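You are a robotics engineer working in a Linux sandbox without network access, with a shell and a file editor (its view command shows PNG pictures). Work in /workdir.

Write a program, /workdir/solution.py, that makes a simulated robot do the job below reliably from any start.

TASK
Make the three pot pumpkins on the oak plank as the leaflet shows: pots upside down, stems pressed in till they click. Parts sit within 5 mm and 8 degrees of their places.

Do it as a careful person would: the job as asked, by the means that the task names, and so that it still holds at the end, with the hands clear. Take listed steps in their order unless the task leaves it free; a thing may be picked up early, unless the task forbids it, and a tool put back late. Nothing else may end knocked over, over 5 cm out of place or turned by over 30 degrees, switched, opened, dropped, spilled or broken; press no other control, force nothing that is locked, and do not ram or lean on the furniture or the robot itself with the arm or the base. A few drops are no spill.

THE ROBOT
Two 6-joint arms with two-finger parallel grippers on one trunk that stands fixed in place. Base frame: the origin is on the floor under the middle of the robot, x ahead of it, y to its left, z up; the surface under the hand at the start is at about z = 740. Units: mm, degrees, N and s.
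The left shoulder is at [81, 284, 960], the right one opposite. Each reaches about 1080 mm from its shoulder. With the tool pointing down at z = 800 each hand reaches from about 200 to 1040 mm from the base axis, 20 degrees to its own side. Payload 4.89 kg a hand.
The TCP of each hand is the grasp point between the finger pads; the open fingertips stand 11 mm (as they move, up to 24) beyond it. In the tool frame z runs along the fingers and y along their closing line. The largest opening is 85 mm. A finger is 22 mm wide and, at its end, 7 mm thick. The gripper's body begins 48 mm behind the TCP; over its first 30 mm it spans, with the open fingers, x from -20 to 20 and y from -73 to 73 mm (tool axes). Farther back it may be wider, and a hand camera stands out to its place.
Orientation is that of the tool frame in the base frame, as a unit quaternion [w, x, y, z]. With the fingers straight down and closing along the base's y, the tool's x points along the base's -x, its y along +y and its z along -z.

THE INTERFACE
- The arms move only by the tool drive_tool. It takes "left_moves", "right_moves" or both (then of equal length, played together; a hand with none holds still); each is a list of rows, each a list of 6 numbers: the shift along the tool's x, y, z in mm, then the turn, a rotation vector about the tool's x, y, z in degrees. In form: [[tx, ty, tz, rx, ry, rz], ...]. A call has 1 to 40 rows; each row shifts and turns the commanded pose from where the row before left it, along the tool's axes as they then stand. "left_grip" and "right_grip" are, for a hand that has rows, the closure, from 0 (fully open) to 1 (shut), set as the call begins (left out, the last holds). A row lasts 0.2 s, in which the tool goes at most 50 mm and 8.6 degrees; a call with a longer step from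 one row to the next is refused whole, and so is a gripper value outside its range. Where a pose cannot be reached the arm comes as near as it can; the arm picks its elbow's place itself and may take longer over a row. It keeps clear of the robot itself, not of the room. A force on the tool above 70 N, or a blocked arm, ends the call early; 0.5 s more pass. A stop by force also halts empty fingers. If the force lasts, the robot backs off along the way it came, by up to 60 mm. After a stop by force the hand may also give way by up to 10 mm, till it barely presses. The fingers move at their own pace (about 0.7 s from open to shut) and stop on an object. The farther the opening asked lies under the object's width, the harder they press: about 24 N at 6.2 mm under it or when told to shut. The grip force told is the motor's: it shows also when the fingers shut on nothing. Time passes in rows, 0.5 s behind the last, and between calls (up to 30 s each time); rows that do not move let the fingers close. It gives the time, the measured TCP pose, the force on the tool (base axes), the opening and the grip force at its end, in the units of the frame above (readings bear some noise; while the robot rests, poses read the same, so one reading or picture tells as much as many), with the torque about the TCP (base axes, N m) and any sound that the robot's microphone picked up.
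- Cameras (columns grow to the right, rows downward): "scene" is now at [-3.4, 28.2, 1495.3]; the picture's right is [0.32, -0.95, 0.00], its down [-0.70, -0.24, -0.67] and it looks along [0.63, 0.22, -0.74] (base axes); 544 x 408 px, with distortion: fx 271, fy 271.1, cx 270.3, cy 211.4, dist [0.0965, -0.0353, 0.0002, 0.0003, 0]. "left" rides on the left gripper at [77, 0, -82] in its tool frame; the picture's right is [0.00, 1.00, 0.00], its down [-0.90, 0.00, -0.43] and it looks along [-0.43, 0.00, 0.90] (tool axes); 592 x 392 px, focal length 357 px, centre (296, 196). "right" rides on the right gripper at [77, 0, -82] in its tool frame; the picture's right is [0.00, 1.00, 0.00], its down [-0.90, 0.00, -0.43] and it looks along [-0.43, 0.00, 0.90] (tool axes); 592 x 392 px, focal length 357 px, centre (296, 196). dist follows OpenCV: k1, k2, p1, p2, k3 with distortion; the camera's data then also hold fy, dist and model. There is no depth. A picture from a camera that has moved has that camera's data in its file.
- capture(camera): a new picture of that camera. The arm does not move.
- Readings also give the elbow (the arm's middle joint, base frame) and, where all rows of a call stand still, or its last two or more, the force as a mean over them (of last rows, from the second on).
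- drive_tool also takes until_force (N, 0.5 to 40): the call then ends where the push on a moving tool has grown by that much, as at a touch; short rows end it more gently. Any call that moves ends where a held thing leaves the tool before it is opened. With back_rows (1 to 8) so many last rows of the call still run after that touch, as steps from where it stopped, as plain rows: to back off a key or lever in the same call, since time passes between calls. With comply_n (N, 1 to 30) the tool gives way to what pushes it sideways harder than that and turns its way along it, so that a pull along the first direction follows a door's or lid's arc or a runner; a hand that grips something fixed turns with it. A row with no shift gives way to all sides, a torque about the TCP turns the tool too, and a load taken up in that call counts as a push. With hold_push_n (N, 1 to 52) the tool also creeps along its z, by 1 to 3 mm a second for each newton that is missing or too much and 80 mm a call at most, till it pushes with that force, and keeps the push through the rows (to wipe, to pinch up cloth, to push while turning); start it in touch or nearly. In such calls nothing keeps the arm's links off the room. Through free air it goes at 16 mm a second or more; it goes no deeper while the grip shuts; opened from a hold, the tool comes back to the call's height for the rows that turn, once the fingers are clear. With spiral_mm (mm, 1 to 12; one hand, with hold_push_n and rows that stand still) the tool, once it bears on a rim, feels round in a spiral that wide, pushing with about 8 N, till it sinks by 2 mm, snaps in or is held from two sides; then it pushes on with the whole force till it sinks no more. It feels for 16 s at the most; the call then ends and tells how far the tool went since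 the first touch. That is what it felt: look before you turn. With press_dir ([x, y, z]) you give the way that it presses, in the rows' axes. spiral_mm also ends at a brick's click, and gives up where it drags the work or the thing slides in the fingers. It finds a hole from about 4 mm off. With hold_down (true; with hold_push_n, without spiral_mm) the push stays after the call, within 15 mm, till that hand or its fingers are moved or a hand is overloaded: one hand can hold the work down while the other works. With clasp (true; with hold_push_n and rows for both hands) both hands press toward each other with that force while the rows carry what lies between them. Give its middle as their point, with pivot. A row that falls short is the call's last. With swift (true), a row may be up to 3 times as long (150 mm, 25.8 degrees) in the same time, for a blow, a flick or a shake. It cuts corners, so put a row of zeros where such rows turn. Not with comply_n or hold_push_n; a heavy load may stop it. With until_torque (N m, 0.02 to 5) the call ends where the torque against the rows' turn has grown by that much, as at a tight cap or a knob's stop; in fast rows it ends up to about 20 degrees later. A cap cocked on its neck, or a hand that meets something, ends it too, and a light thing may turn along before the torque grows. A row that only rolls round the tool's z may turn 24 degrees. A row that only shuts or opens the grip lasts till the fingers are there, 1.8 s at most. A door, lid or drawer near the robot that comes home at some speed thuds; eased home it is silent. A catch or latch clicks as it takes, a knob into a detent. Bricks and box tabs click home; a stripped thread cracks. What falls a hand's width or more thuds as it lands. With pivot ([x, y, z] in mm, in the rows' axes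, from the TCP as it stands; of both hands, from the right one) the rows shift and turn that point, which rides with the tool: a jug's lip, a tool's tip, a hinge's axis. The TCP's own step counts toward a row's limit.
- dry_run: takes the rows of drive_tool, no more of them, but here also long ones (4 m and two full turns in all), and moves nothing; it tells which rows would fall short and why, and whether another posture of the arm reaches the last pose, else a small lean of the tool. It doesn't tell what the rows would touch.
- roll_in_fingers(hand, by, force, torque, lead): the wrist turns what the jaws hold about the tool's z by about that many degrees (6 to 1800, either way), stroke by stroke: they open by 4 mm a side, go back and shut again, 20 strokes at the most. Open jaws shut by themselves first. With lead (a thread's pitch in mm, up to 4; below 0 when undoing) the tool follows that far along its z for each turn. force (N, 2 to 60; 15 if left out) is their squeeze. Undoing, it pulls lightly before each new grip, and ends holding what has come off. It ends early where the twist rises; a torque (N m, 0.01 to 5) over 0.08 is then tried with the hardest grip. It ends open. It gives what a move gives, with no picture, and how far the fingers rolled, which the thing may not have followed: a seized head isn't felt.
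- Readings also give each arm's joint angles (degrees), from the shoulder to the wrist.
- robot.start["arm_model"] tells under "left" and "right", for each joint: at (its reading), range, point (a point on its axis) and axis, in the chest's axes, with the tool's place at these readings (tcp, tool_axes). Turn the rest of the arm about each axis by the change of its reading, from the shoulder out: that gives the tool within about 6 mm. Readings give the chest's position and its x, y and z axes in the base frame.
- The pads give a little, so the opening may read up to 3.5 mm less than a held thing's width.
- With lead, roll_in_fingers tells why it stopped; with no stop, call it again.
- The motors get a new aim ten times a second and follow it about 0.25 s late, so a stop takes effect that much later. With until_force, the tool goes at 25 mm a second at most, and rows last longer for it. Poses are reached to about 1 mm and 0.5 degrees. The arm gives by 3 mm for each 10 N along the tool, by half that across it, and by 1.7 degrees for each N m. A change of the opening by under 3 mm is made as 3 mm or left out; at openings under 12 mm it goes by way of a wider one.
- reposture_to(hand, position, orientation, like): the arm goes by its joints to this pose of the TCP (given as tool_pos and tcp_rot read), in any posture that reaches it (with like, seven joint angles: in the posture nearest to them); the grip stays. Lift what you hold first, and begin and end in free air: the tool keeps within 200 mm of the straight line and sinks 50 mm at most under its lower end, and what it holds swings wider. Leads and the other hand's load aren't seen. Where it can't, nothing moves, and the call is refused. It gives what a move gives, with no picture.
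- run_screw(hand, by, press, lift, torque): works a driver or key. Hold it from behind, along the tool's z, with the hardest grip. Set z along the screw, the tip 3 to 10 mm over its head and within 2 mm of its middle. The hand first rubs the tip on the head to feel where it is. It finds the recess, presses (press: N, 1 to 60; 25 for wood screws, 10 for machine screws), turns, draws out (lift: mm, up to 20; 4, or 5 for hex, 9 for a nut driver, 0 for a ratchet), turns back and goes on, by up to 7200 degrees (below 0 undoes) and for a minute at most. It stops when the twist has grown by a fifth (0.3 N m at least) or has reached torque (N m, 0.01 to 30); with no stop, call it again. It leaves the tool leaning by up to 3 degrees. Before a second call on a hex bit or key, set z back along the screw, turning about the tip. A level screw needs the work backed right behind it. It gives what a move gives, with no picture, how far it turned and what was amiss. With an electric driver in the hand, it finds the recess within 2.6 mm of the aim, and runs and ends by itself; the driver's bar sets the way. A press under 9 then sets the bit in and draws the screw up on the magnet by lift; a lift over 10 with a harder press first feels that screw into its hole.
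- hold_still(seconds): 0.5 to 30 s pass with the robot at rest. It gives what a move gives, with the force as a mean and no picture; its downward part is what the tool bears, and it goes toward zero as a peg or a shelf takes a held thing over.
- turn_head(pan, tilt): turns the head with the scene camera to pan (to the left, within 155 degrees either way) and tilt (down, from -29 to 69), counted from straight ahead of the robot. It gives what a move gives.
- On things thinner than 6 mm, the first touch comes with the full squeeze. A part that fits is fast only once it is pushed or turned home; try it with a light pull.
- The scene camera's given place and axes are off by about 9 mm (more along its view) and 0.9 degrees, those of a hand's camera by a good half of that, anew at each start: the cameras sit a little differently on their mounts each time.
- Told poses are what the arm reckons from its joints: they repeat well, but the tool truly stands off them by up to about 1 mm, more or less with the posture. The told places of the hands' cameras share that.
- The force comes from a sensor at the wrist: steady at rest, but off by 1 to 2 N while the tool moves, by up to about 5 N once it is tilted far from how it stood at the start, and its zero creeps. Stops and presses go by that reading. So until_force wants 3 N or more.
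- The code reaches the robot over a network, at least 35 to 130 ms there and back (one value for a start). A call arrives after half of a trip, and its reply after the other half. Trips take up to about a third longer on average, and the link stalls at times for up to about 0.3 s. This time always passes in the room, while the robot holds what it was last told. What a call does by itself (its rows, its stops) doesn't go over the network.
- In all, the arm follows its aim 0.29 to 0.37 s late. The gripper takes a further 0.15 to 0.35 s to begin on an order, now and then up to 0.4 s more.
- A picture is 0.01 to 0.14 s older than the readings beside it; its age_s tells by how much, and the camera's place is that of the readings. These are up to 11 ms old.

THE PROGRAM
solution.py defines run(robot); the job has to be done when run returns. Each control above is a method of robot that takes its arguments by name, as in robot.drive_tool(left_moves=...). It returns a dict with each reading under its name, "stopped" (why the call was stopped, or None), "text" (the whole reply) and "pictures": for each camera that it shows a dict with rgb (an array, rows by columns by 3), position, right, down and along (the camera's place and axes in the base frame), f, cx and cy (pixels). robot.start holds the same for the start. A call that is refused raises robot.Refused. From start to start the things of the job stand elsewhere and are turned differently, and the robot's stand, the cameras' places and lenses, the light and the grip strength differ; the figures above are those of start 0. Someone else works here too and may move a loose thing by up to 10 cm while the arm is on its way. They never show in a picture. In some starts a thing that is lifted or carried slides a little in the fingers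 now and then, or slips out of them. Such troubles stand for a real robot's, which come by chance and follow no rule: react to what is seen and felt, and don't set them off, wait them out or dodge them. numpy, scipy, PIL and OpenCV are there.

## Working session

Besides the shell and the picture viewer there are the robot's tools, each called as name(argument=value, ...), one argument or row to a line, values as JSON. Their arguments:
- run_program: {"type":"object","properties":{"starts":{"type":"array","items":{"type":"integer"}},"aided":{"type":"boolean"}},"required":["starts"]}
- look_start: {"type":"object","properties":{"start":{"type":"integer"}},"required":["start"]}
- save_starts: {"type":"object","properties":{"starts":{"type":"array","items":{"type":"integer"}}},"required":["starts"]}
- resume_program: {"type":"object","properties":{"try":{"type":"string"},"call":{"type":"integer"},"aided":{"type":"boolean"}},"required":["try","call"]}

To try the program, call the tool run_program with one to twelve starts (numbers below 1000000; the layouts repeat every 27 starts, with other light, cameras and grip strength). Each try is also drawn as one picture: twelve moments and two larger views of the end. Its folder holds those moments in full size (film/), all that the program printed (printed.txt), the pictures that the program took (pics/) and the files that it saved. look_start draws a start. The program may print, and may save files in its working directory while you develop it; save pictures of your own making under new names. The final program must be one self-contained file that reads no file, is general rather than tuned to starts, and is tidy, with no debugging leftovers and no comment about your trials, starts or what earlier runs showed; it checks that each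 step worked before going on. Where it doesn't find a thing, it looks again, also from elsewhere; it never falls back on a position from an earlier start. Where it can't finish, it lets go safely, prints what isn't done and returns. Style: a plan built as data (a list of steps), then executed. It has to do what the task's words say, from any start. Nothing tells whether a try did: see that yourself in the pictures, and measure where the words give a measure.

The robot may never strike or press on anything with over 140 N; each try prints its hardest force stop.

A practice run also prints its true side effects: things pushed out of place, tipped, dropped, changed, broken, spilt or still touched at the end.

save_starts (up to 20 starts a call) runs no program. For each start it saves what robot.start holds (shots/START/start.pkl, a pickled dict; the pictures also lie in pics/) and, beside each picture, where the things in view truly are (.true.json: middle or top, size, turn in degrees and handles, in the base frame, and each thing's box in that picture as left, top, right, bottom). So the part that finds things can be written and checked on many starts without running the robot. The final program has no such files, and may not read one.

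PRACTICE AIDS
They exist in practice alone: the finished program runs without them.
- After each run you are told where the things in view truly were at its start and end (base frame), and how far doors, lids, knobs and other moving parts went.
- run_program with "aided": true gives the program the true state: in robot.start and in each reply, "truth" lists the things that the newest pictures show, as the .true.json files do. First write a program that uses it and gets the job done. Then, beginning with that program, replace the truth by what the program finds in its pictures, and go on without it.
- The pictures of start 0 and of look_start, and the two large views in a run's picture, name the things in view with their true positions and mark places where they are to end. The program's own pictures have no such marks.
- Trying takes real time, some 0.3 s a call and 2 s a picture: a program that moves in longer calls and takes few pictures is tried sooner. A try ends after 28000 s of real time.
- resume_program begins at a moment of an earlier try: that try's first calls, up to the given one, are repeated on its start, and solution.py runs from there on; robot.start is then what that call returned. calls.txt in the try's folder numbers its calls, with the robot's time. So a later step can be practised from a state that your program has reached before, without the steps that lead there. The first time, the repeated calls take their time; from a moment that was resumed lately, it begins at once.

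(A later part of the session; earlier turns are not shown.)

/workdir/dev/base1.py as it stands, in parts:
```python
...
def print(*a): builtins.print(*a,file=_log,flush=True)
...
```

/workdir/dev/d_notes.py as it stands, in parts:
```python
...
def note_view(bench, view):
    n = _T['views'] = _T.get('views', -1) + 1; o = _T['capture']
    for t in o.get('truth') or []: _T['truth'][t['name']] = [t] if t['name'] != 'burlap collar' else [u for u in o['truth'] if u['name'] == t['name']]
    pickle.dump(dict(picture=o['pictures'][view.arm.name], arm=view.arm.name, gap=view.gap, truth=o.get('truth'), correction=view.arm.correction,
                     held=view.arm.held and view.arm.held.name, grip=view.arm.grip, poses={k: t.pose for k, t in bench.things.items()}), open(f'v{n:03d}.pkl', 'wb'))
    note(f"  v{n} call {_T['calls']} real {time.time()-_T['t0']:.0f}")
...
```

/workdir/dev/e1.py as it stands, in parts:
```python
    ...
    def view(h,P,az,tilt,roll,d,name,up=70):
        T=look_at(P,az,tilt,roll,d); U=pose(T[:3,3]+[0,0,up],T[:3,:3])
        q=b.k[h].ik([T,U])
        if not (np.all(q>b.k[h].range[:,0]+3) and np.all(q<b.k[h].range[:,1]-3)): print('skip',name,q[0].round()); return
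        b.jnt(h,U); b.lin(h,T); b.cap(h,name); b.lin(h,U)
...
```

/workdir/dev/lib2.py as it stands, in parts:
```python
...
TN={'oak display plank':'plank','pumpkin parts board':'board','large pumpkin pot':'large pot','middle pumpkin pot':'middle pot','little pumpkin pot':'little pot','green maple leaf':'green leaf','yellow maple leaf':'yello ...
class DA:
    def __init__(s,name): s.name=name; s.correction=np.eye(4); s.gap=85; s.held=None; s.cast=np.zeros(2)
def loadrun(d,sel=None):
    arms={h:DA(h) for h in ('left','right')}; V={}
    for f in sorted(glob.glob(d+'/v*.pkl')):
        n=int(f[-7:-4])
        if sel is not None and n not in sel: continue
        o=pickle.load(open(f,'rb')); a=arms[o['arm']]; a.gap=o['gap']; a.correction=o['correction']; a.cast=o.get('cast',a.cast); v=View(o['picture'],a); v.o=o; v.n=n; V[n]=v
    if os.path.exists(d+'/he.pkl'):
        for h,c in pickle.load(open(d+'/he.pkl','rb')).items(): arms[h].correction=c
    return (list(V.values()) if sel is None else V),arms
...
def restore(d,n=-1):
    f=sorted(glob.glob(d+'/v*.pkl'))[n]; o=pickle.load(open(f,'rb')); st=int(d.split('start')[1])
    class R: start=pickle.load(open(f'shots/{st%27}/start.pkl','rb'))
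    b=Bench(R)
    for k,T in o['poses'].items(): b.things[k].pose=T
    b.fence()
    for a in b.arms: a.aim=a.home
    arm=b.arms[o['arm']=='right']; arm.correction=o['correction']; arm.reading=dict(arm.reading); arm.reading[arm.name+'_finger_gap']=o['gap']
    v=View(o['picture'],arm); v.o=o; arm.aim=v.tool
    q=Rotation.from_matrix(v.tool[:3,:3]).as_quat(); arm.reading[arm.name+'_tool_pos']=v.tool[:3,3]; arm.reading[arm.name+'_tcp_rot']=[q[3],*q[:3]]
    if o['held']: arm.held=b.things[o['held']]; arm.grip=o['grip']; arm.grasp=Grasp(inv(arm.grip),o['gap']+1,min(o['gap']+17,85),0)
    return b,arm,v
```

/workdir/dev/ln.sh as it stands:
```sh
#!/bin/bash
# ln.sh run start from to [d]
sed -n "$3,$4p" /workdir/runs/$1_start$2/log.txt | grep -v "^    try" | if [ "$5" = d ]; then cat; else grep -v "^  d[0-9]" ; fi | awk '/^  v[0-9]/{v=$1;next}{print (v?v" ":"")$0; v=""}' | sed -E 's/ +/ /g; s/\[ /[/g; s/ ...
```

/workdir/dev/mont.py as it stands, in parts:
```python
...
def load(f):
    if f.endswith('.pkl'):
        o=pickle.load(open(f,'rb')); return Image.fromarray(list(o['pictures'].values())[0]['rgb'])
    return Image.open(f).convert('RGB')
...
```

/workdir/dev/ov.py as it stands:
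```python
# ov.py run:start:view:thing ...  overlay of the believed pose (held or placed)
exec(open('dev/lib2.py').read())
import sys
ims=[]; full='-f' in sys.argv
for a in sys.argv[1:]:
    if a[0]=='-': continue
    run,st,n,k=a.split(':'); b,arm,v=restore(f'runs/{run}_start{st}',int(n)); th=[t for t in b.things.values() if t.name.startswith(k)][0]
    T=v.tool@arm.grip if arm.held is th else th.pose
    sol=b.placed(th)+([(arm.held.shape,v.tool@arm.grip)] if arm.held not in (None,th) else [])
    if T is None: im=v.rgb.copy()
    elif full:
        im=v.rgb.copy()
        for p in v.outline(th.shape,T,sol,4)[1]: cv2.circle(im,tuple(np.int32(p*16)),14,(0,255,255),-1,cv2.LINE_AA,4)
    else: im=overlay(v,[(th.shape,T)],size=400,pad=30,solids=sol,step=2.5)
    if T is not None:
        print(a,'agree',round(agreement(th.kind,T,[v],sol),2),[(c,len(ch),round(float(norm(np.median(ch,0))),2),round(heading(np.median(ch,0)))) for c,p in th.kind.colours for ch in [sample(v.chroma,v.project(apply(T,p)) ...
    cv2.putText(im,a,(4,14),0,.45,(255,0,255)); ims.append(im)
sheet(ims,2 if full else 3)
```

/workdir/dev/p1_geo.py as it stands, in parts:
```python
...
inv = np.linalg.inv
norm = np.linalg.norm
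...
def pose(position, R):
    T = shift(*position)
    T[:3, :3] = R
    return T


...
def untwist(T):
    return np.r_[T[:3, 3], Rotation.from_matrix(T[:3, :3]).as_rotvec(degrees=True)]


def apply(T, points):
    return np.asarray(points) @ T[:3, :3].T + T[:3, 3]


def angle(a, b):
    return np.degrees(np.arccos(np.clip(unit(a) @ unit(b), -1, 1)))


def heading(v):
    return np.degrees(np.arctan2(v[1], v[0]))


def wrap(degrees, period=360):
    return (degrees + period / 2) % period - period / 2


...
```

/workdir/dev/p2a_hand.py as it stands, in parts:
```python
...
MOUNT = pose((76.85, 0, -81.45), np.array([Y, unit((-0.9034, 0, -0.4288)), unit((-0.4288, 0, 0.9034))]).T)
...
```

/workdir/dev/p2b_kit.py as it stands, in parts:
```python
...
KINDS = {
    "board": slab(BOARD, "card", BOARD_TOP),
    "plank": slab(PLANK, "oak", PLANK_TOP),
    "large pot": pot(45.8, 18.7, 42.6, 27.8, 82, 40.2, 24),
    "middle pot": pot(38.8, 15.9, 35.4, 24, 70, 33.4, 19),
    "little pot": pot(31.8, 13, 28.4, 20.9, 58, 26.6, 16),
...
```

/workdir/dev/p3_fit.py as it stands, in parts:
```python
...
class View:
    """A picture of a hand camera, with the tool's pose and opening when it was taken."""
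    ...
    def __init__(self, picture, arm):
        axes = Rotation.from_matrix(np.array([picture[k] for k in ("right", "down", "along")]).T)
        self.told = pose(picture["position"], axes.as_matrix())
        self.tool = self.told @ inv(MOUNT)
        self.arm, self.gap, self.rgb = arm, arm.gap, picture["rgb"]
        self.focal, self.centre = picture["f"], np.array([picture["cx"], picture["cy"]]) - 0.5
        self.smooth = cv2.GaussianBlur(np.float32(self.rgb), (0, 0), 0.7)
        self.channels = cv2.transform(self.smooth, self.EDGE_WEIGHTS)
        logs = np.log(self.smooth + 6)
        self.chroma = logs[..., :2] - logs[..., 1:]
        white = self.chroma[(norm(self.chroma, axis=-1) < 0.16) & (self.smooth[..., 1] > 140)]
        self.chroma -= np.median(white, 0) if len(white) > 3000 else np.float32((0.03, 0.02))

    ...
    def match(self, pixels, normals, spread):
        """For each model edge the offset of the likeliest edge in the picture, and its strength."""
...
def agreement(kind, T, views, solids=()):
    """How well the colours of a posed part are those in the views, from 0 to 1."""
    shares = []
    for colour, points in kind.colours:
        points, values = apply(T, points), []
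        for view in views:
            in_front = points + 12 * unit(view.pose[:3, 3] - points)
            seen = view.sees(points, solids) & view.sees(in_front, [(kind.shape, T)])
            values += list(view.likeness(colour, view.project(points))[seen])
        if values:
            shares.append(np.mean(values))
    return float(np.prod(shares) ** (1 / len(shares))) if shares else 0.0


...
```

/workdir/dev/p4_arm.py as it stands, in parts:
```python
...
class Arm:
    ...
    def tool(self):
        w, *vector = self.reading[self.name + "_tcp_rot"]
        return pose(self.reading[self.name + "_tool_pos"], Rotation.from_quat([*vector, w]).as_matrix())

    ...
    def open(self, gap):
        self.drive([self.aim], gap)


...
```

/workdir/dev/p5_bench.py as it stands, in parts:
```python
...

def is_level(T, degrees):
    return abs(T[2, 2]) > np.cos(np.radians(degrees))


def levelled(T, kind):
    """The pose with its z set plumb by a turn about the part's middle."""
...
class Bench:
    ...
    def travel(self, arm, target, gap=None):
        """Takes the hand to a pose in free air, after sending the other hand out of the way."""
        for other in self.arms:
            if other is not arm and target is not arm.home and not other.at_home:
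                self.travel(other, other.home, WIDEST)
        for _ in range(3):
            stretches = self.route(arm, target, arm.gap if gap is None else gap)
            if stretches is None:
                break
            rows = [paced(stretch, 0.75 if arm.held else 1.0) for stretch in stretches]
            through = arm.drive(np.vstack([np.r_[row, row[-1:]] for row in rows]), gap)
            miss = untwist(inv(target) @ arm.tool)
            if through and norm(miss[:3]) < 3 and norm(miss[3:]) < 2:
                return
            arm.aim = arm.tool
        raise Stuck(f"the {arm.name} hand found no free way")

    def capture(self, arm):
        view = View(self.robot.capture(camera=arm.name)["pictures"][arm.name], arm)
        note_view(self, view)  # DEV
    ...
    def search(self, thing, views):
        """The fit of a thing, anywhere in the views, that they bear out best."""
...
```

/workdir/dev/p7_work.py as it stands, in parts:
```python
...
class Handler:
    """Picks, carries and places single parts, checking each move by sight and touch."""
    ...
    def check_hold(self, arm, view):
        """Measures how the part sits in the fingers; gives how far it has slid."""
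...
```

```bash
cd /workdir; echo ---58; dev/ln.sh 015 58 703 730 d; echo ---62; dev/ln.sh 015 62 160 235; echo ---60; dev/ln.sh 015 60 505 600
```

```text
---58
measure yellow leaf e=0.79 n=265 at [835.3 159.9 838.8] tilt 0 yaw 111 ERR [0.3 -1.1 -0.2] T 0 yaw 111.0
sits? yellow leaf [-0.5 0.3 1.1] 0.0 0.5
plan cork stem 14 [(0, L, 46, 1.6, 0.8, 0), (43, L, 46, 0.0, 4.8, 0), (43, L, 25, 1.7, 1.9, 30), (256, L, 25, 1.4, 4.0, 60)]
 d453 l n=22 to [705.2 -151.7 830.5] err [1.4 -1.5 2.5] F [0.7, -0.7, 1.2] gap 85.1 0.1 g0.0 
 d454 l n=3 to [705.2 -151.7 830.5] err [0. -0.7 0.3] F [0.4, -0.4, 0.7] gap 85.1 0.1 g0.0 
v148 confirm cork stem e=0.82 n=122 at [706.3 -152.3 759.6] tilt 89 yaw -6 ERR [0.3 -0.3 -0.4] T 90 yaw 80.0
 d456 l n=1 to [705.2 -152.2 829.1] err [0.2 -0.1 0.4] F [0.3, -0.7, 0.7] gap 64.5 0.1 g0.24 
 d457 l n=1 to [705.2 -152.2 829.1] err [0.2 -0.1 0.4] F [0.4, -0.5, 0.9] gap 64.5 0.1 g0.24 
 d458 l n=14 to [706. -152.3 776.1] err [-0.3 -0.4 12.2] F [-0.2, 0.0, 3.0] gap 64.5 0.1 {force: 6} STOP 12 (left hand): 
 d459 l n=1 to [705.8 -152.2 788.3] err [-0.2 -0.3 -0.7] F [0.4, -0.9, 0.9] gap 68.4 0.0 g0.2 
 d460 l n=7 to [705. -152.1 843.3] err [-0.1 -0.3 -0.3] F [0.5, -0.9, 0.5] gap 68.4 0.0  
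mishap: the fingers missed the cork stem
 d461 l n=21 to [500. 560. 1120.] err [0.1 1.4 -3.7] F [0.8, -1.1, 0.5] gap 85.1 0.0 g0.0 
 d462 l n=3 to [500. 560. 1120.] err [-0.3 0.1 0.1] F [0.5, -1.0, -0.2] gap 85.1 0.0 g0.0 
 d463 r n=14 to [707.4 -154.1 853.7] err [-0.7 0.2 -1.1] F [-0.7, 0.3, 0.2] gap 85.1 0.1 g0.0 
v149 d465 r n=17 to [707.4 -150.4 853.7] err [-0.7 0.3 -0.7] F [-0.4, 0.6, 0.5] gap 85.1 0.0 g0.0 
v150 measure cork stem e=0.65 n=285 at [705.5 -151.3 759.1] tilt 90 yaw -2 ERR [-0.5 0.7 -0.9] T 90 yaw 80.0
sits? cork stem [315.5 -152.2 -78.9] 89.5 0
plan cork stem 10 [(0, L, 47, 1.4, 1.2, 0), (43, L, 47, 0.0, 4.8, 0), (43, L, 25, 1.7, 1.9, 30), (256, L, 25, 1.4, 4.0, 60)]
 d467 r n=14 to [500. -560. 1120.] err [-1. 0.3 -1.8] F [-0.8, 1.1, -0.1] gap 85.1 0.0 g0.0 
 d468 l n=21 to [704.9 -151.2 830.5] err [2. -0.5 0.5] F [0.4, -0.3, 0.7] gap 85.1 0.1 g0.0 
v151 confirm cork stem e=0.63 n=111 at [706.3 -151.9 758.9] tilt 90 yaw 111 ERR [0.3 0.1 -1.1] T 90 yaw 80.0
 d470 l n=1 to [706.4 -152. 828.4] err [2. -0.1 0.8] F [0.5, -0.3, 0.3] gap 64.5 0.1 g0.24 
 d471 l n=1 to [706.4 -152. 828.4] err [2. -0.1 0.8] F [0.2, -0.5, 0.4] gap 64.5 0.0 g0.24 
---62
v31 measure plank e=0.60 n=428 at [947. 280.5 754.] tilt 0 yaw -90 ERR [-1. 0.5 2.] T 0 yaw -90.0
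plan middle pot 22 [(0, L, 1, 0.1, 7.1, 13), (189, L, 1, 1.6, 6.0, 63), (189, L, 26, 1.8, 7.9, 65), (322, L, 26, 1.3, 9.0, 40)]
v32 confirm middle pot e=0.14 n=195 at [751.8 541. 785.1] tilt 180 yaw -90 ERR [-8.2 -80. 1.1] T 180 yaw -92.0
mishap: the middle pot is not where it was
v34 measure middle pot e=0.11 n=386 at [751.8 541.4 785.6] tilt 180 yaw -90 ERR [-8.2 -79.6 1.6] T 180 yaw -92.0
search near middle pot e=0.70 n=338 at [759.2 620.9 785.4] tilt 180 yaw 0 ERR [-0.8 -0.1 1.4] T 180 yaw -92.0
v37 measure middle pot e=0.70 n=577 at [759.5 621. 785.3] tilt 180 yaw 0 ERR [-0.5 0. 1.3] T 180 yaw -92.0
sits? middle pot [-353.5 -185.9 60.7] 179.9 0
plan middle pot 36 [(0, L, 1, 0.1, 7.1, 13), (189, L, 1, 1.6, 7.0, 63), (189, L, 26, 2.0, 3.5, 66), (322, L, 26, 1.3, 9.0, 40)]
v38 confirm middle pot e=0.72 n=196 at [759.9 621. 785.5] tilt 180 yaw 0 ERR [-0.1 0. 1.5] T 180 yaw -92.0
v39 hold middle pot e=0.76 n=121 at [757.9 618.9 817.8] tilt 178 yaw 0 ERR [-0.1 -0.1 1.8] T 178 yaw -91.0 change [1.2 -0.7 0.1 -2.1 0.1 0.]
plan middle pot 14 [(0, L, 50, 0.0, 6.8, 10), (189, L, 50, 1.8, 5.0, 66), (189, L, 26, 1.7, 7.2, 65), (322, L, 26, 1.3, 9.0, 40)]
v40 hold middle pot e=0.62 n=123 at [715.6 532.7 811.9] tilt 105 yaw 38 ERR [-0.4 0.7 1.9] T 105 yaw -23.0 change [0. -0.3 0.1 -0. -0.1 -0.]
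confirm board e=0.73 n=13 at [752.3 314.1 755.6] tilt 0 yaw -90 ERR [0.3 0.1 0.6] T 0 yaw -90.0
lowered middle pot 4.9
mishap in hand: the middle pot met something on its way down
plan middle pot 5 [(0, L, 50, 0.0, 6.8, 10), (109, L, 50, 1.7, 6.8, 65)]
v41 hold middle pot e=0.66 n=121 at [714.5 571.9 808.5] tilt 106 yaw -121 ERR [-0.5 0.9 1.5] T 106 yaw 175.0 change [0.5 -0.2 6.5 -1.5 1.2 0.1]
plan middle pot 4 [(0, L, 50, 0.0, 6.7, 9), (109, L, 50, 1.8, 6.7, 66)]
v42 hold middle pot e=0.67 n=125 at [715.5 576.3 810.6] tilt 105 yaw -122 ERR [-0.5 0.3 1.6] T 105 yaw 176.0 change [-0.1 0. 0.4 -0.2 0.1 0.]
confirm board e=0.62 n=327 at [751.8 314. 755.7] tilt 0 yaw -90 ERR [-0.2 0. 0.7] T 0 yaw -90.0
lowered middle pot 0.8
v44 measure middle pot e=0.68 n=353 at [718.1 578.1 781.8] tilt 105 yaw -122 ERR [-0.9 0.1 0.8] T 105 yaw 177.0
sits? middle pot [-344.5 -227. 31.3] 105.1 0
plan middle pot 82 [(0, L, 44, 0.5, 4.2, 36), (10, L, 44, 0.5, 5.9, 35), (10, L, 26, 1.7, 7.7, 65), (322, L, 26, 1.3, 9.0, 40)]
---60
v105 hold red leaf e=0.74 n=126 at [777.1 -22.1 857.9] tilt 0 yaw 75 ERR [-0.9 0.9 -2.1] T 0 yaw 75.0 change [-0.1 -0.1 0.2 -0.4 -0.1 -0.1]
confirm little pot e=0.54 n=139 at [792.8 -26.5 788.1] tilt 0 yaw -61 ERR [0.8 0.5 1.1] T 0 yaw -57.0
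lowered red leaf -0.4
v107 measure red leaf e=0.73 n=266 at [779.5 -22.2 826.4] tilt 0 yaw 75 ERR [-0.5 0.8 -0.6] T 0 yaw 75.0
sits? red leaf [0.8 -0.9 -0.5] 0.0 0.4
STEP Step(picture=5, action=press_home, part=birch stem, boss=0, turn=0) call 323
v109 measure large pot e=0.57 n=390 at [793.1 179.7 800.2] tilt 0 yaw -61 ERR [0.1 -1.3 1.2] T 0 yaw -52.0
v111 measure green leaf e=0.72 n=266 at [779.4 187.2 851.7] tilt 0 yaw 59 ERR [-0.6 -0.8 0.7] T 0 yaw 59.0
sits? green leaf [-0.7 0.8 1.] 0.0 0.3
plan birch stem 62 [(0, R, 819, 1.7, 1.0, 21), (21, R, 819, 3.5, 1.5, 75), (21, L, 0, 0.1, 7.4, 0), (325, L, 0, 0.0, 7.4, 0)]
v112 confirm birch stem e=0.58 n=148 at [752.9 -181.8 749.7] tilt 95 yaw -56 ERR [-0.1 0.2 -0.3] T 95 yaw -56.0
v113 hold birch stem e=0.36 n=94 at [752. -181.1 778.6] tilt 95 yaw -59 ERR [1. -0.1 -0.4] T 95 yaw -60.0 change [0.2 0.7 0.5 0.2 0.4 3.5]
hold wide birch stem e=0.49 n=96 at [758.6 -177. 774.1] tilt 97 yaw -61 ERR [7.6 4. -4.9] T 95 yaw -60.0 change [-4.5 1. 7.7 0.5 -1.8 4.3]
plan birch stem 36 [(0, R, 1152, 0.0, 0.2, 19), (20, R, 1152, 3.4, 2.0, 77), (20, L, 0, 0.1, 7.4, 0), (325, L, 0, 0.0, 7.4, 0)]
v114 hold birch stem e=0.56 n=94 at [564.5 -292.3 815.5] tilt 1 yaw -164 ERR [0.5 4.7 -6.5] T 3 yaw -167.0 change [0.8 0.7 -1.6 0.5 0.3 0.7]
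confirm board e=0.60 n=346 at [620.9 61.7 754.3] tilt 0 yaw -89 ERR [-0.1 0.7 -0.7] T 0 yaw -89.0
lowered birch stem 12.5
mishap in hand: the birch stem met something on its way down
plan birch stem 163 [(0, R, 1152, 0.0, 0.8, 19), (184, R, 1152, 1.7, 0.8, 14)]
v115 hold birch stem e=0.50 n=98 at [586. 226.6 788.5] tilt 90 yaw 61 ERR [-4. 2.6 -4.5] T 87 yaw 61.0 change [0.7 0.1 -1.1 0.2 0.2 -0.2]
confirm board e=0.78 n=16 at [620.2 61.7 754.5] tilt 0 yaw -89 ERR [-0.8 0.7 -0.5] T 0 yaw -89.0
lowered birch stem -2.1
v117 measure birch stem e=0.41 n=303 at [586.4 225.5 757.1] tilt 91 yaw 61 ERR [-3.6 1.5 -0.9] T 93 yaw 60.0
sits? birch stem [-48.4 -217.6 -92.8] 91.0 151.4
plan birch stem 12 [(0, R, 953, 1.7, 1.3, 17), (18, R, 953, 2.2, 6.7, 75), (18, L, 0, 0.0, 7.4, 0), (325, L, 0, 0.0, 7.4, 0)]
v118 confirm birch stem e=0.44 n=146 at [587.7 225.7 756.5] tilt 91 yaw 62 ERR [-2.3 1.7 -1.5] T 93 yaw 60.0
v119 hold birch stem e=0.41 n=95 at [587.1 226.5 786.5] tilt 90 yaw 56 ERR [-1.9 1.5 -1.5] T 92 yaw 56.0 change [-0.8 1.4 -0.2 0.4 1.2 4.1]
plan birch stem 4 [(0, R, 1152, 0.0, 0.3, 18), (18, R, 1152, 2.2, 5.7, 74), (18, L, 0, 0.0, 7.4, 0), (325, L, 0, 0.0, 7.4, 0)]
v120 hold birch stem e=0.48 n=96 at [565.1 -287.9 811.6] tilt 2 yaw 165 ERR [0.1 2.1 -2.4] T 3 yaw -149.0 change [0. -0.1 0.1 -0.5 2.1 0.7]
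confirm board e=0.58 n=371 at [621. 61.7 753.8] tilt 0 yaw -89 ERR [-0. 0.7 -1.2] T 0 yaw -89.0
lowered birch stem 15.9
mishap in hand: the birch stem met something on its way down
plan birch stem 2 [(0, R, 1152, 0.0, 1.0, 20), (146, R, 1152, 1.9, 0.6, 19)]
```

```bash
cd /workdir; python3 dev/ov.py 015:60:112:birch 015:60:113:birch 015:60:114:birch 015:60:117:birch 015:60:118:birch 015:60:119:birch 015:60:120:birch 015:56:131:knob 015:56:132:knob; grep -n "birch" runs/015_start60/log.txt | head -3 | cut -c1-200
```

```text
015:60:112:birch agree 0.69 [('beech', 3, 0.23, 66), ('bark', 12, 0.13, 73)]
015:60:113:birch agree 0.95 [('beech', 3, 0.13, 78), ('bark', 12, 0.14, 73)]
015:60:114:birch agree 0.43 [('beech', 3, 0.14, 75), ('bark', 12, 0.12, 75)]
015:60:117:birch agree 0.66 [('beech', 3, 0.34, 66), ('bark', 12, 0.13, 76)]
015:60:118:birch agree 0.73 [('beech', 3, 0.35, 64), ('bark', 12, 0.15, 69)]
015:60:119:birch agree 0.22 [('beech', 3, 0.19, 69), ('bark', 12, 0.21, 67)]
015:60:120:birch agree 0.86 [('beech', 3, 0.15, 77), ('bark', 12, 0.13, 75)]
015:56:131:knob agree 0.43 [('walnut', 3, 0.81, 137), ('glaze', 12, 0.47, 126)]
015:56:132:knob agree 0.42 [('walnut', 3, 0.69, 146), ('glaze', 12, 0.51, 143)]
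79:stock birch stem m=0.52 e=0.58 n=1046 at [ 752.7 -182.1  749.9] tilt 96 yaw -56 ERR [-0.3 -0.1 -0.1] true tilt 95 yaw -56.0
520:STEP Step(picture=5, action='press_home', part='birch stem', boss=0, turn=0) call 323
533:plan birch stem 62 [(0, 'R', 819, 1.7, 1.0, 21), (21, 'R', 819, 3.5, 1.5, 75), (21, 'L', 0, 0.1, 7.4, 0), (325, 'L', 0, 0.0, 7.4, 0)]
```

View /workdir/pics/a.png

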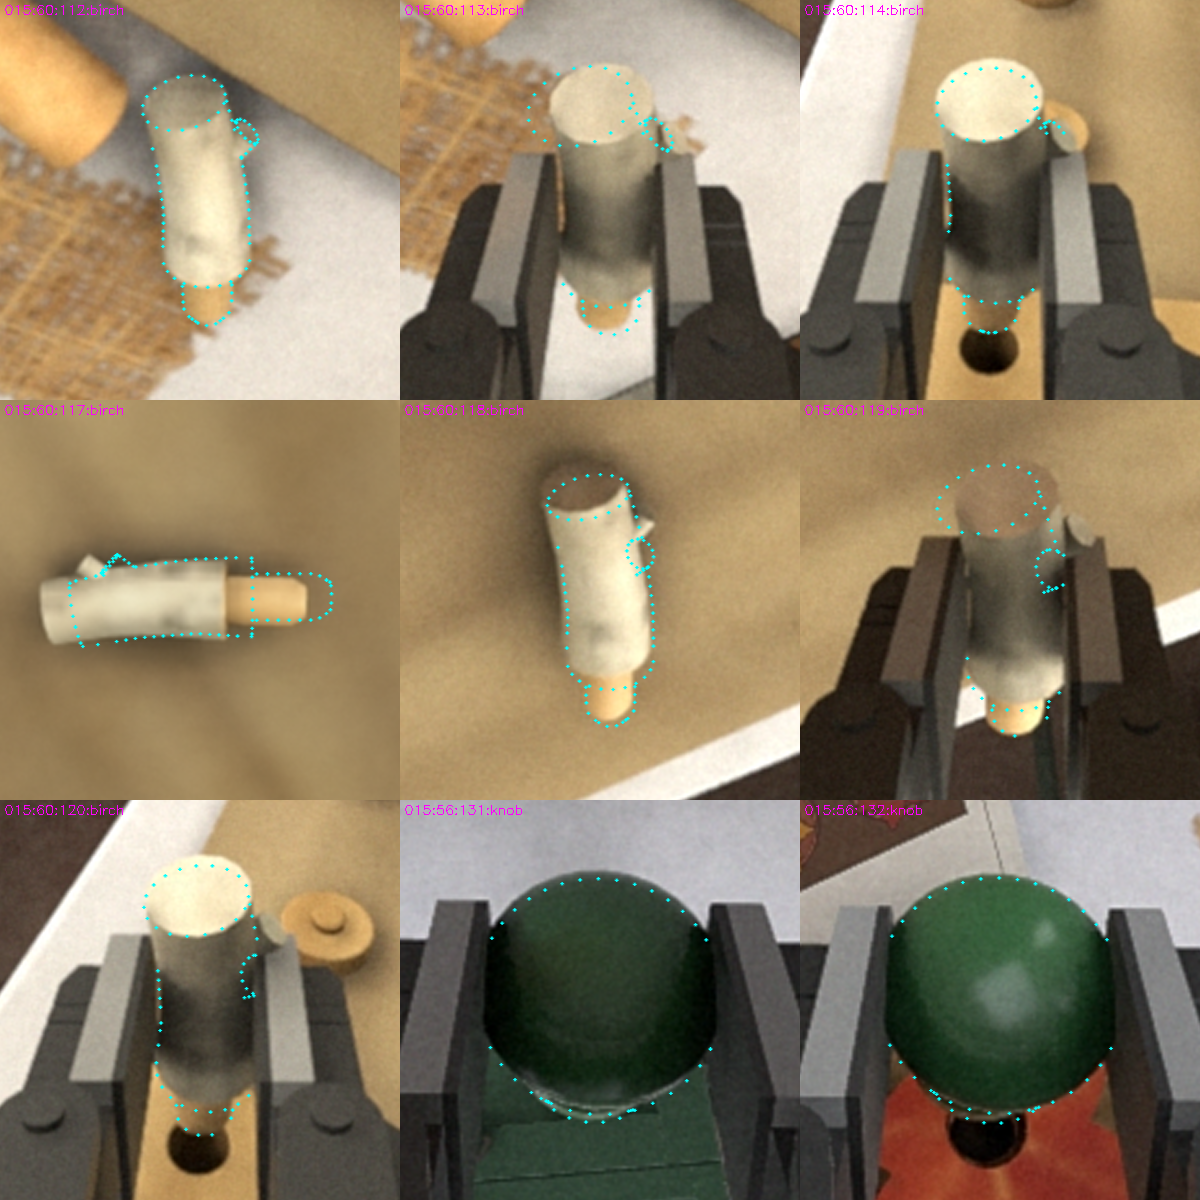

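```bash
cd /workdir; cat > dev/t20.py <<'E'
# true motion of held things in the tool frame, between views
exec(open('dev/lib2.py').read())
import re
TNI={v:k for k,v in TN.items()}
np.set_printoptions(precision=1,suppress=True,linewidth=200)
for d in sorted(glob.glob('runs/01[1-5]_*')):
    prev=None; lifts=0
    for f in sorted(glob.glob(d+'/v*.pkl')):
        o=pickle.load(open(f,'rb'))
        if not o.get('held'): prev=None; continue
        a=DA(o['arm']); p=o['picture']
        told=pose(p['position'],np.array([p[k] for k in ('right','down','along')]).T); tool=told@inv(MOUNT)
        k=KINDS[o['held']]; c=apply(tool@o['grip'],k.shape.box.mean(0))
        ts=[t for t in o['truth'] or [] if t['name']==TNI.get(o['held'],'burlap collar')]
        if not ts: continue
        t=min(ts,key=lambda t:norm(c-t['centre'])); loc=apply(inv(tool),t['centre'])
        if prev is None: lifts+=1; ref=apply(o['grip'],k.shape.box.mean(0)); first=True
        else: ref=prev; first=False
        ch=loc-ref
        if norm(ch)>(5.5 if first else 3): print(d[5:],f[-8:-4],'lift',lifts,o['held'],'first' if first else '',ch,'down',-tool[2,:3],'gap',round(o['gap'],1))
        prev=loc
E
python3 dev/t20.py | cut -c1-150 | grep -v "015_start54 v[12]"; dev/ln.sh 015 56 728 756 d
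```

```text
011_start46 v022 lift 1 large pot  [-5.2  0.5  4.4] down [-0.3 -0.8  0.4] gap 9.6
011_start46 v033 lift 3 large pot  [0.5 0.3 3.7] down [0.5 0.  0.9] gap 71.2
011_start49 v022 lift 1 large pot  [ 0.9 -1.8  5.8] down [-0.2 -0.9  0.4] gap 8.7
015_start54 v026 lift 2 large pot first [-23.3   0.6  11.8] down [-0.9  0.3  0.4] gap 67.6
015_start54 v067 lift 8 middle pot  [-8.3  0.3  8.1] down [ 0.7 -0.   0.7] gap 55.2
015_start56 v096 lift 11 yellow leaf  [-1.  -2.6 -2.3] down [-0.2  0.   1. ] gap 53.5
015_start61 v039 lift 4 middle pot  [6.  1.2 0.4] down [0.8 0.  0.6] gap 57.3
015_start62 v041 lift 3 middle pot  [ 0.5 -0.5  6.8] down [-0.3  0.8  0.4] gap 8.9
015_start62 v047 lift 4 middle pot  [ 3.7 -1.1 -0.1] down [-0.6  0.1  0.8] gap 58.3
015_start62 v052 lift 5 middle pot  [ 4.8 -0.9  5. ] down [0.7 0.  0.8] gap 60.7
015_start62 v065 lift 7 little pot  [ 9.   0.  11.5] down [0.7 0.  0.7] gap 47.3
015_start62 v161 lift 18 knob stem  [0.9 3.  0.2] down [-0.2 -0.   1. ] gap 31.2
 d464 l n=24 to [500. 560. 1120.] err [-1.1 1. -0.9] F [0.1, -1.2, -0.9] gap 85.2 0.1 g0.0 
 d465 r n=19 to [562.9 -161.3 878.9] err [0.9 0. -0.7] F [-0.3, -0.5, 0.0] gap 85.2 0.2 g0.0 
v148 d467 r n=14 to [564.6 -161.3 878.9] err [1.1 0.2 -0.9] F [-0.4, -0.6, 0.5] gap 85.2 0.1 g0.0 
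v149 d469 r n=14 to [564.6 -159.7 878.9] err [1. -0.1 -0.8] F [-0.6, -0.5, 0.3] gap 85.2 0.1 g0.0 
v150 d471 r n=14 to [562.9 -159.7 878.9] err [0.8 0.4 -0.9] F [-0.1, -0.2, 0.7] gap 85.2 0.1 g0.0 
v151 measure birch stem e=0.61 n=451 at [564.3 -159.8 782.4] tilt 0 yaw 59 ERR [-0.7 -0.8 -0.6] T 0 yaw 60.0
sits? birch stem [438.9 -232.5 -79.2] 0.0 149.2
plan birch stem 2 [(0, L, 0, 0.0, 7.4, 0), (325, L, 0, 0.0, 7.4, 0)]
 d473 r n=19 to [500. -560. 1120.] err [-0.5 0.6 -0.8] F [0.0, -0.3, 0.1] gap 85.2 0.1 g0.0 
 d474 l n=20 to [563.8 -160.5 861.7] err [-0.3 0.4 0.8] F [1.1, -0.8, -1.4] gap 85.2 0.0 g0.0 
v152 confirm birch stem e=0.60 n=133 at [564.7 -158.8 782.5] tilt 0 yaw 59 ERR [-0.3 0.2 -0.5] T 0 yaw 60.0
 d476 l n=1 to [564.3 -159.5 859.8] err [-0.3 0.5 0.6] F [0.9, -0.3, -0.5] gap 33.1 0.0 g0.61 
 d477 l n=1 to [564.3 -159.5 859.8] err [-0.3 0.5 0.7] F [0.7, -0.5, -0.8] gap 33.1 0.1 g0.61 
 d478 l n=14 to [564.3 -159.5 806.8] err [0. 0.3 0.8] F [0.6, -0.2, -0.2] gap 33.1 0.1 {force: 6} 
 d479 l n=1 to [564.3 -159.5 806.8] err [0. 0.4 1.] F [0.5, -1.5, 0.0] gap 18.0 45.5 g1.0 
 d480 l n=5 to [564.3 -159.5 836.8] err [0. 0.4 0.4] F [0.2, -0.5, -1.1] gap 17.2 44.5  
v153 hold birch stem e=0.46 n=93 at [563.6 -158.9 811.6] tilt 1 yaw 58 ERR [-0.4 0.1 0.6] T 2 yaw 76.0 change [0.9 0.1 0.5 -0.6 0.2 0.9]
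plan birch stem 2 [(0, L, 1152, 0.0, 7.4, 1), (325, L, 1152, 0.0, 7.4, 1)]
 d482 l n=31 to [796. 276.6 917.5] err [-112. -296.8 -34.1] F [0.6, -1.4, -1.0] gap 0.0 33.3  STOP 10 (left hand): the held thing left the tool; the commanded pose is now
mishap in hand: the birch stem slipped out of the fingers
mishap: the birch stem slipped out of the fingers
 d483 l n=11 to [649.6 39.4 980.6] err [-0.6 0.3 -0.1] F [0.4, -0.5, -0.6] gap 85.2 0.1 g0.0 
```

```bash
cd /workdir; python3 - <<'E'
import re
def sub(f,a,b):
    s=open(f).read(); assert s.count(a)==1,(f,a,s.count(a)); open(f,'w').write(s.replace(a,b))
sub('dev/p3_fit.py','''        self.tool = self.told @ inv(MOUNT)
        self.arm, self.gap, self.rgb = arm, arm.gap, picture["rgb"]''','''        self.arm, self.tool, self.gap, self.rgb = arm, arm.tool, arm.gap, picture["rgb"]''')
sub('dev/p3_fit.py','''    """How well the colours of a posed part are those in the views, from 0 to 1."""
    shares = []
    for colour, points in kind.colours:''','''    """How well the colours of a posed part are those in the views, from 0 to 1; an upright stem hides its peg."""
    shares = []
    for colour, points in kind.colours[-1:] if is_level(T, 15) else kind.colours:''')
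sub('dev/p5_bench.py','''def is_level(T, degrees):
    return abs(T[2, 2]) > np.cos(np.radians(degrees))


''','')
sub('dev/p1_geo.py','''def wrap(degrees''','''def is_level(T, degrees):
    return abs(T[2, 2]) > np.cos(np.radians(degrees))


def wrap(degrees''')
sub('dev/p5_bench.py','''            miss = untwist(inv(target) @ arm.tool)
            if through and norm(miss[:3]) < 3 and norm(miss[3:]) < 2:
                return
            arm.aim = arm.tool
''','''            arm.aim = arm.tool
            miss = untwist(inv(target) @ arm.tool)
            if through and norm(miss[:3]) < 4 and norm(miss[3:]) < 2:
                return
''')
s=open('dev/lib2.py').read()
s=s.replace("a.cast=o.get('cast',a.cast); v=View","a.tool=toolof(d,n,o); v=View")
s=s.replace("    v=View(o['picture'],arm); v.o=o; arm.aim=v.tool\n    q=Rotation.from_matrix(v.tool[:3,:3]).as_quat(); arm.reading[arm.name+'_tool_pos']=v.tool[:3,3]; arm.reading[arm.name+'_tcp_rot']=[q[3],*q[:3]]",
"    T=toolof(d,int(f[-7:-4]),o); arm.aim=T\n    q=Rotation.from_matrix(T[:3,:3]).as_quat(); arm.reading[arm.name+'_tool_pos']=T[:3,3]; arm.reading[arm.name+'_tcp_rot']=[q[3],*q[:3]]\n    v=View(o['picture'],arm); v.o=o")
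s=s.replace("def loadrun(","""import re
@lru_cache(maxsize=None)
def logpos(d):
    out={}; last={}
    for l in open(d+'/log.txt'):
        m=re.match(r'  d\\d+ t=\\S+ (\\w) n=\\d+ to \\[(.*?)\\] err \\[(.*?)\\]',l)
        if m: last[m[1]]=np.array(m[2].split(),float)+np.array(m[3].split(),float)
        m=re.match(r'  v(\\d+) ',l)
        if m: out[int(m[1])]=dict(last)
    return out
def toolof(d,n,o):
    if 'tool' in o: return o['tool']
    p=o['picture']; T=pose(p['position'],Rotation.from_matrix(np.array([p[k] for k in ('right','down','along')]).T).as_matrix())@inv(MOUNT)
    q=logpos(d).get(n,{}).get(o['arm'][0])
    if q is not None: T[:3,3]=q
    return T
def loadrun(""")
open('dev/lib2.py','w').write(s)
sub('dev/d_notes.py',"gap=view.gap, truth","gap=view.gap, tool=view.tool, truth")
E
cat > dev/t21.py <<'E'
# evaluates check_hold on all held views; usage: t21.py variantfile part
exec(open('dev/lib2.py').read())
import sys,time
def note(*a): pass
def note_fit(*a): pass
if len(sys.argv)>1 and sys.argv[1]!='-': exec(open(sys.argv[1]).read())
TNI={v:k for k,v in TN.items()}
np.set_printoptions(precision=1,suppress=True,linewidth=200)
def one(d):
    rows=[]; grip=None
    for f in sorted(glob.glob(d+'/v*.pkl')):
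        o=pickle.load(open(f,'rb'))
        if not o.get('held'): grip=None; continue
        if len(sys.argv)>2 and not re.search(sys.argv[2],o['held']): continue
        n=int(f[-7:-4])
        if d.endswith('54') and n>125: break
        b,arm,v=restore(d,sorted(glob.glob(d+'/v*.pkl')).index(f))
        first=grip is None
        if not first: arm.grip=grip
        t0=time.time(); Handler(b).check_hold(arm,v); grip=arm.grip; T=v.tool@grip; th=arm.held
        c=apply(T,th.shape.box.mean(0)+(1.2*X if 'birch' in th.name else 0))
        ts=[t for t in o['truth'] or [] if t['name']==TNI.get(o['held'],'burlap collar')]
        if not ts: continue
        t=min(ts,key=lambda t:norm(c-t['centre'])); tilt=angle(T[:3,2],Z)
        yaw=wrap(heading(T[:,0])-t['yaw'],th.kind.period) if th.kind.period and tilt<8 else 0
        rows.append((d[5:].replace('_start',':')+f':{n}',th.name.split()[-1] if 'stem' not in th.name else th.name[:5],first,c-t['centre'],tilt-t['tilt'],yaw,tilt,time.time()-t0))
    return rows
from multiprocessing import Pool
with Pool(2) as p: R=sum(p.map(one,sorted(glob.glob('runs/01[5-9]_*')+glob.glob('runs/02*'))),[])
for k in sorted({r[1] for r in R}):
    S=[r for r in R if r[1]==k]; e=np.array([norm(r[3]) for r in S]); t=np.abs([r[4] for r in S]); y=np.abs([r[5] for r in S])
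    print(k,len(S),'err',np.percentile(e,(50,90,100)),'tilt',np.percentile(t,(50,90,100)),'yaw',np.percentile(y,(50,90,100)),'time',round(np.mean([r[7] for r in S]),2))
for r in R:
    if norm(r[3])>3.5 or abs(r[4])>3.2 or abs(r[5])>5: print(r[0],r[1],'1st' if r[2] else '',r[3],'dt %.0f dy %.0f tilt %.0f'%r[4:7])
E
OMP_NUM_THREADS=1 python3 dev/t21.py -
```

```text
birch 49 err [ 1.5  8.8 13.2] tilt [0.7 2.5 5.8] yaw [ 0.3  9.2 60.3] time 1.48
collar 63 err [0.9 1.5 2.2] tilt [0.6 3.9 6.9] yaw [0.8 1.8 3.4] time 2.21
cork  23 err [1.4 4.6 4.8] tilt [1.3 2.5 2.8] yaw [0. 0. 0.] time 0.41
knob  21 err [1.3 2.3 3.2] tilt [0.6 1.5 3.3] yaw [0. 0. 0.] time 0.06
leaf 62 err [1.6 2.4 2.9] tilt [0.5 1.2 6.6] yaw [ 0.2  0.5 13.9] time 0.08
pot 143 err [ 1.1  2.6 30.8] tilt [0.4 0.9 4.7] yaw [0. 0. 0.] time 0.38
015:54:26 pot 1st [-7.5  5.  27.5] dt 1 dy 0 tilt 105
015:54:27 pot  [-0.9 29.7 -4. ] dt -5 dy 0 tilt 0
015:54:28 pot  [-2.4  6.2 29.5] dt 0 dy 0 tilt 105
015:54:29 pot  [-2.6  5.7 29.9] dt 0 dy 0 tilt 105
015:54:30 pot  [-2.6  6.1 30.1] dt 0 dy 0 tilt 105
015:54:31 pot  [-2.7  6.5 29.8] dt 0 dy 0 tilt 105
015:54:67 pot  [0.3 3.3 1.3] dt 1 dy 0 tilt 105
015:55:149 cork   [-0.3  1.5  4.4] dt -2 dy 0 tilt 0
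015:56:96 leaf  [-1.4  0.9 -1.6] dt -7 dy 14 tilt 0
015:56:132 knob   [-1.1 -0.5  0.4] dt -3 dy 0 tilt 2
015:56:153 birch 1st [-0.4  0.1  0.6] dt -1 dy -18 tilt 1
015:56:159 birch 1st [-1.2 10.7  5.3] dt 1 dy 0 tilt 91
015:56:160 birch  [-10.7  -4.8   6.1] dt 0 dy 0 tilt 89
015:57:59 collar 1st [ 0.   0.2 -0.6] dt -5 dy -0 tilt 2
015:58:119 birch  [-0.1  0.3 -0.1] dt 0 dy 7 tilt 1
015:58:158 cork   [-1.1 -1.2  3.3] dt 3 dy 0 tilt 3
015:58:159 cork   [-1.6  0.8  4.4] dt -2 dy 0 tilt 1
015:59:64 collar 1st [ 0.2 -0.1 -0. ] dt -4 dy 1 tilt 1
015:59:65 collar  [0.4 0.3 0.5] dt -4 dy 1 tilt 1
015:59:69 collar 1st [ 0.1  0.1 -0. ] dt -3 dy 1 tilt 2
015:59:70 collar  [ 0.2  0.6 -0. ] dt -4 dy 2 tilt 1
015:59:74 collar 1st [-0.1  0.4 -0.2] dt -6 dy 1 tilt 4
015:59:75 collar  [0.6 1.  0.1] dt -7 dy 2 tilt 1
015:59:97 collar 1st [-0.1  0.1 -1.5] dt -4 dy -1 tilt 1
015:59:198 cork   [-0.3  1.6  4. ] dt -1 dy 0 tilt 1
015:60:113 birch 1st [ 7.5  4.  -4.8] dt 2 dy 0 tilt 97
015:60:114 birch  [ 0.5  4.5 -6.2] dt -2 dy 3 tilt 1
015:60:115 birch  [-3.8  2.4 -4.3] dt 3 dy 0 tilt 90
015:60:120 birch  [ 0.1  1.9 -2.2] dt -1 dy -46 tilt 2
015:60:121 birch  [-0.9  2.4 -2. ] dt -5 dy 0 tilt 90
015:60:125 birch 1st [-2.3  8.1 -5.3] dt 2 dy 0 tilt 95
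015:60:126 birch  [-1.7  5.8 -7.2] dt -1 dy -17 tilt 2
015:60:127 birch  [-4.2  5.7 -4.9] dt 1 dy 0 tilt 90
015:60:131 birch 1st [-2.1  1.8 -3.3] dt -6 dy 0 tilt 88
015:60:132 birch  [-0.2  3.6 -3.1] dt -5 dy -60 tilt 1
015:60:133 birch  [-1.1  2.6 -3.1] dt -6 dy 0 tilt 90
015:60:138 birch  [ 0.5  1.2 -0.6] dt -0 dy -19 tilt 1
015:62:152 cork   [-1.3  1.3  4.4] dt -2 dy 0 tilt 0
015:62:166 knob   [0.  1.3 2.7] dt -3 dy 0 tilt 1
```

```bash
cd /workdir; python3 dev/ov.py 015:55:148:cork 015:55:149:cork 015:62:151:cork 015:62:152:cork 015:56:159:birch 015:56:153:birch 015:54:26:large 015:59:75:third 015:56:96:yellow >/dev/null; grep -E "^hold.*cork" runs/015_start{55,62,59}/log.txt | sed -E 's/.*txt://; s/ +/ /g' | cut -c1-170
```

```text
hold cork stem m=0.56 e=0.59 n=110 at [ 760.9 -222.1 781.2] tilt 88 yaw 155 ERR [-2.1 0.9 0.2] true tilt 90 yaw -112.0 change [ 1. 0.3 -2. 0.1 2.1 0.4]
hold cork stem m=0.51 e=0.65 n=109 at [996.8 220.5 877.3] tilt 0 yaw -60 ERR [-0.2 1.5 4.3] true tilt 2 yaw 27.0 change [ 1.3 0.3 -1.8 0.1 0.2 0.5]
hold cork stem m=0.51 e=0.59 n=105 at [ 837.5 -156.4 781.4] tilt 91 yaw -117 ERR [ 0.5 -0.4 0.4] true tilt 90 yaw 154.0 change [ 0.1 -0.1 0.1 -0. -0.7 -0.1]
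hold cork stem m=0.52 e=0.53 n=106 at [716.5 312.5 791.5] tilt 86 yaw -134 ERR [-0.5 -1.5 0.5] true tilt 90 yaw -40.0 change [ 0.1 0.2 -2.1 0.1 3.9 0.8]
hold cork stem m=0.50 e=0.54 n=92 at [716.1 315.9 792. ] tilt 88 yaw -129 ERR [-0.9 -0.1 2. ] true tilt 90 yaw -40.0 change [-0.8 -0.2 -3.3 0.1 2.5 0.2]
hold cork stem m=0.51 e=0.61 n=99 at [947.8 271.3 879.3] tilt 0 yaw -30 ERR [-1.2 1.3 4.3] true tilt 2 yaw 57.0 change [ 1. -0. -1.2 0.1 0.1 0.4]
hold cork stem m=0.64 e=0.69 n=96 at [ 931.5 -165.8 780.8] tilt 90 yaw 18 ERR [-1.5 0.2 -0.2] true tilt 90 yaw -14.0 change [ 0. -0.1 -0.2 0.1 -0. 0.2]
hold cork stem m=0.48 e=0.66 n=94 at [789.2 134.6 790.2] tilt 91 yaw 2 ERR [ 0.2 -0.4 0.2] true tilt 90 yaw 0.0 change [ 0.4 0.4 -0.6 0.5 0. 0.3]
hold cork stem m=0.43 e=0.48 n=93 at [787.3 134.7 790.4] tilt 88 yaw -8 ERR [ 0.3 -0.3 1.4] true tilt 90 yaw 0.0 change [-0.4 0. -1.2 -0. 2.4 0. ]
hold cork stem m=0.48 e=0.57 n=112 at [997.3 71.7 879.3] tilt 1 yaw -45 ERR [-0.7 1.7 4.3] true tilt 2 yaw -48.0 change [ 1.9 0.3 -2.5 0.1 0.4 0.6]
```

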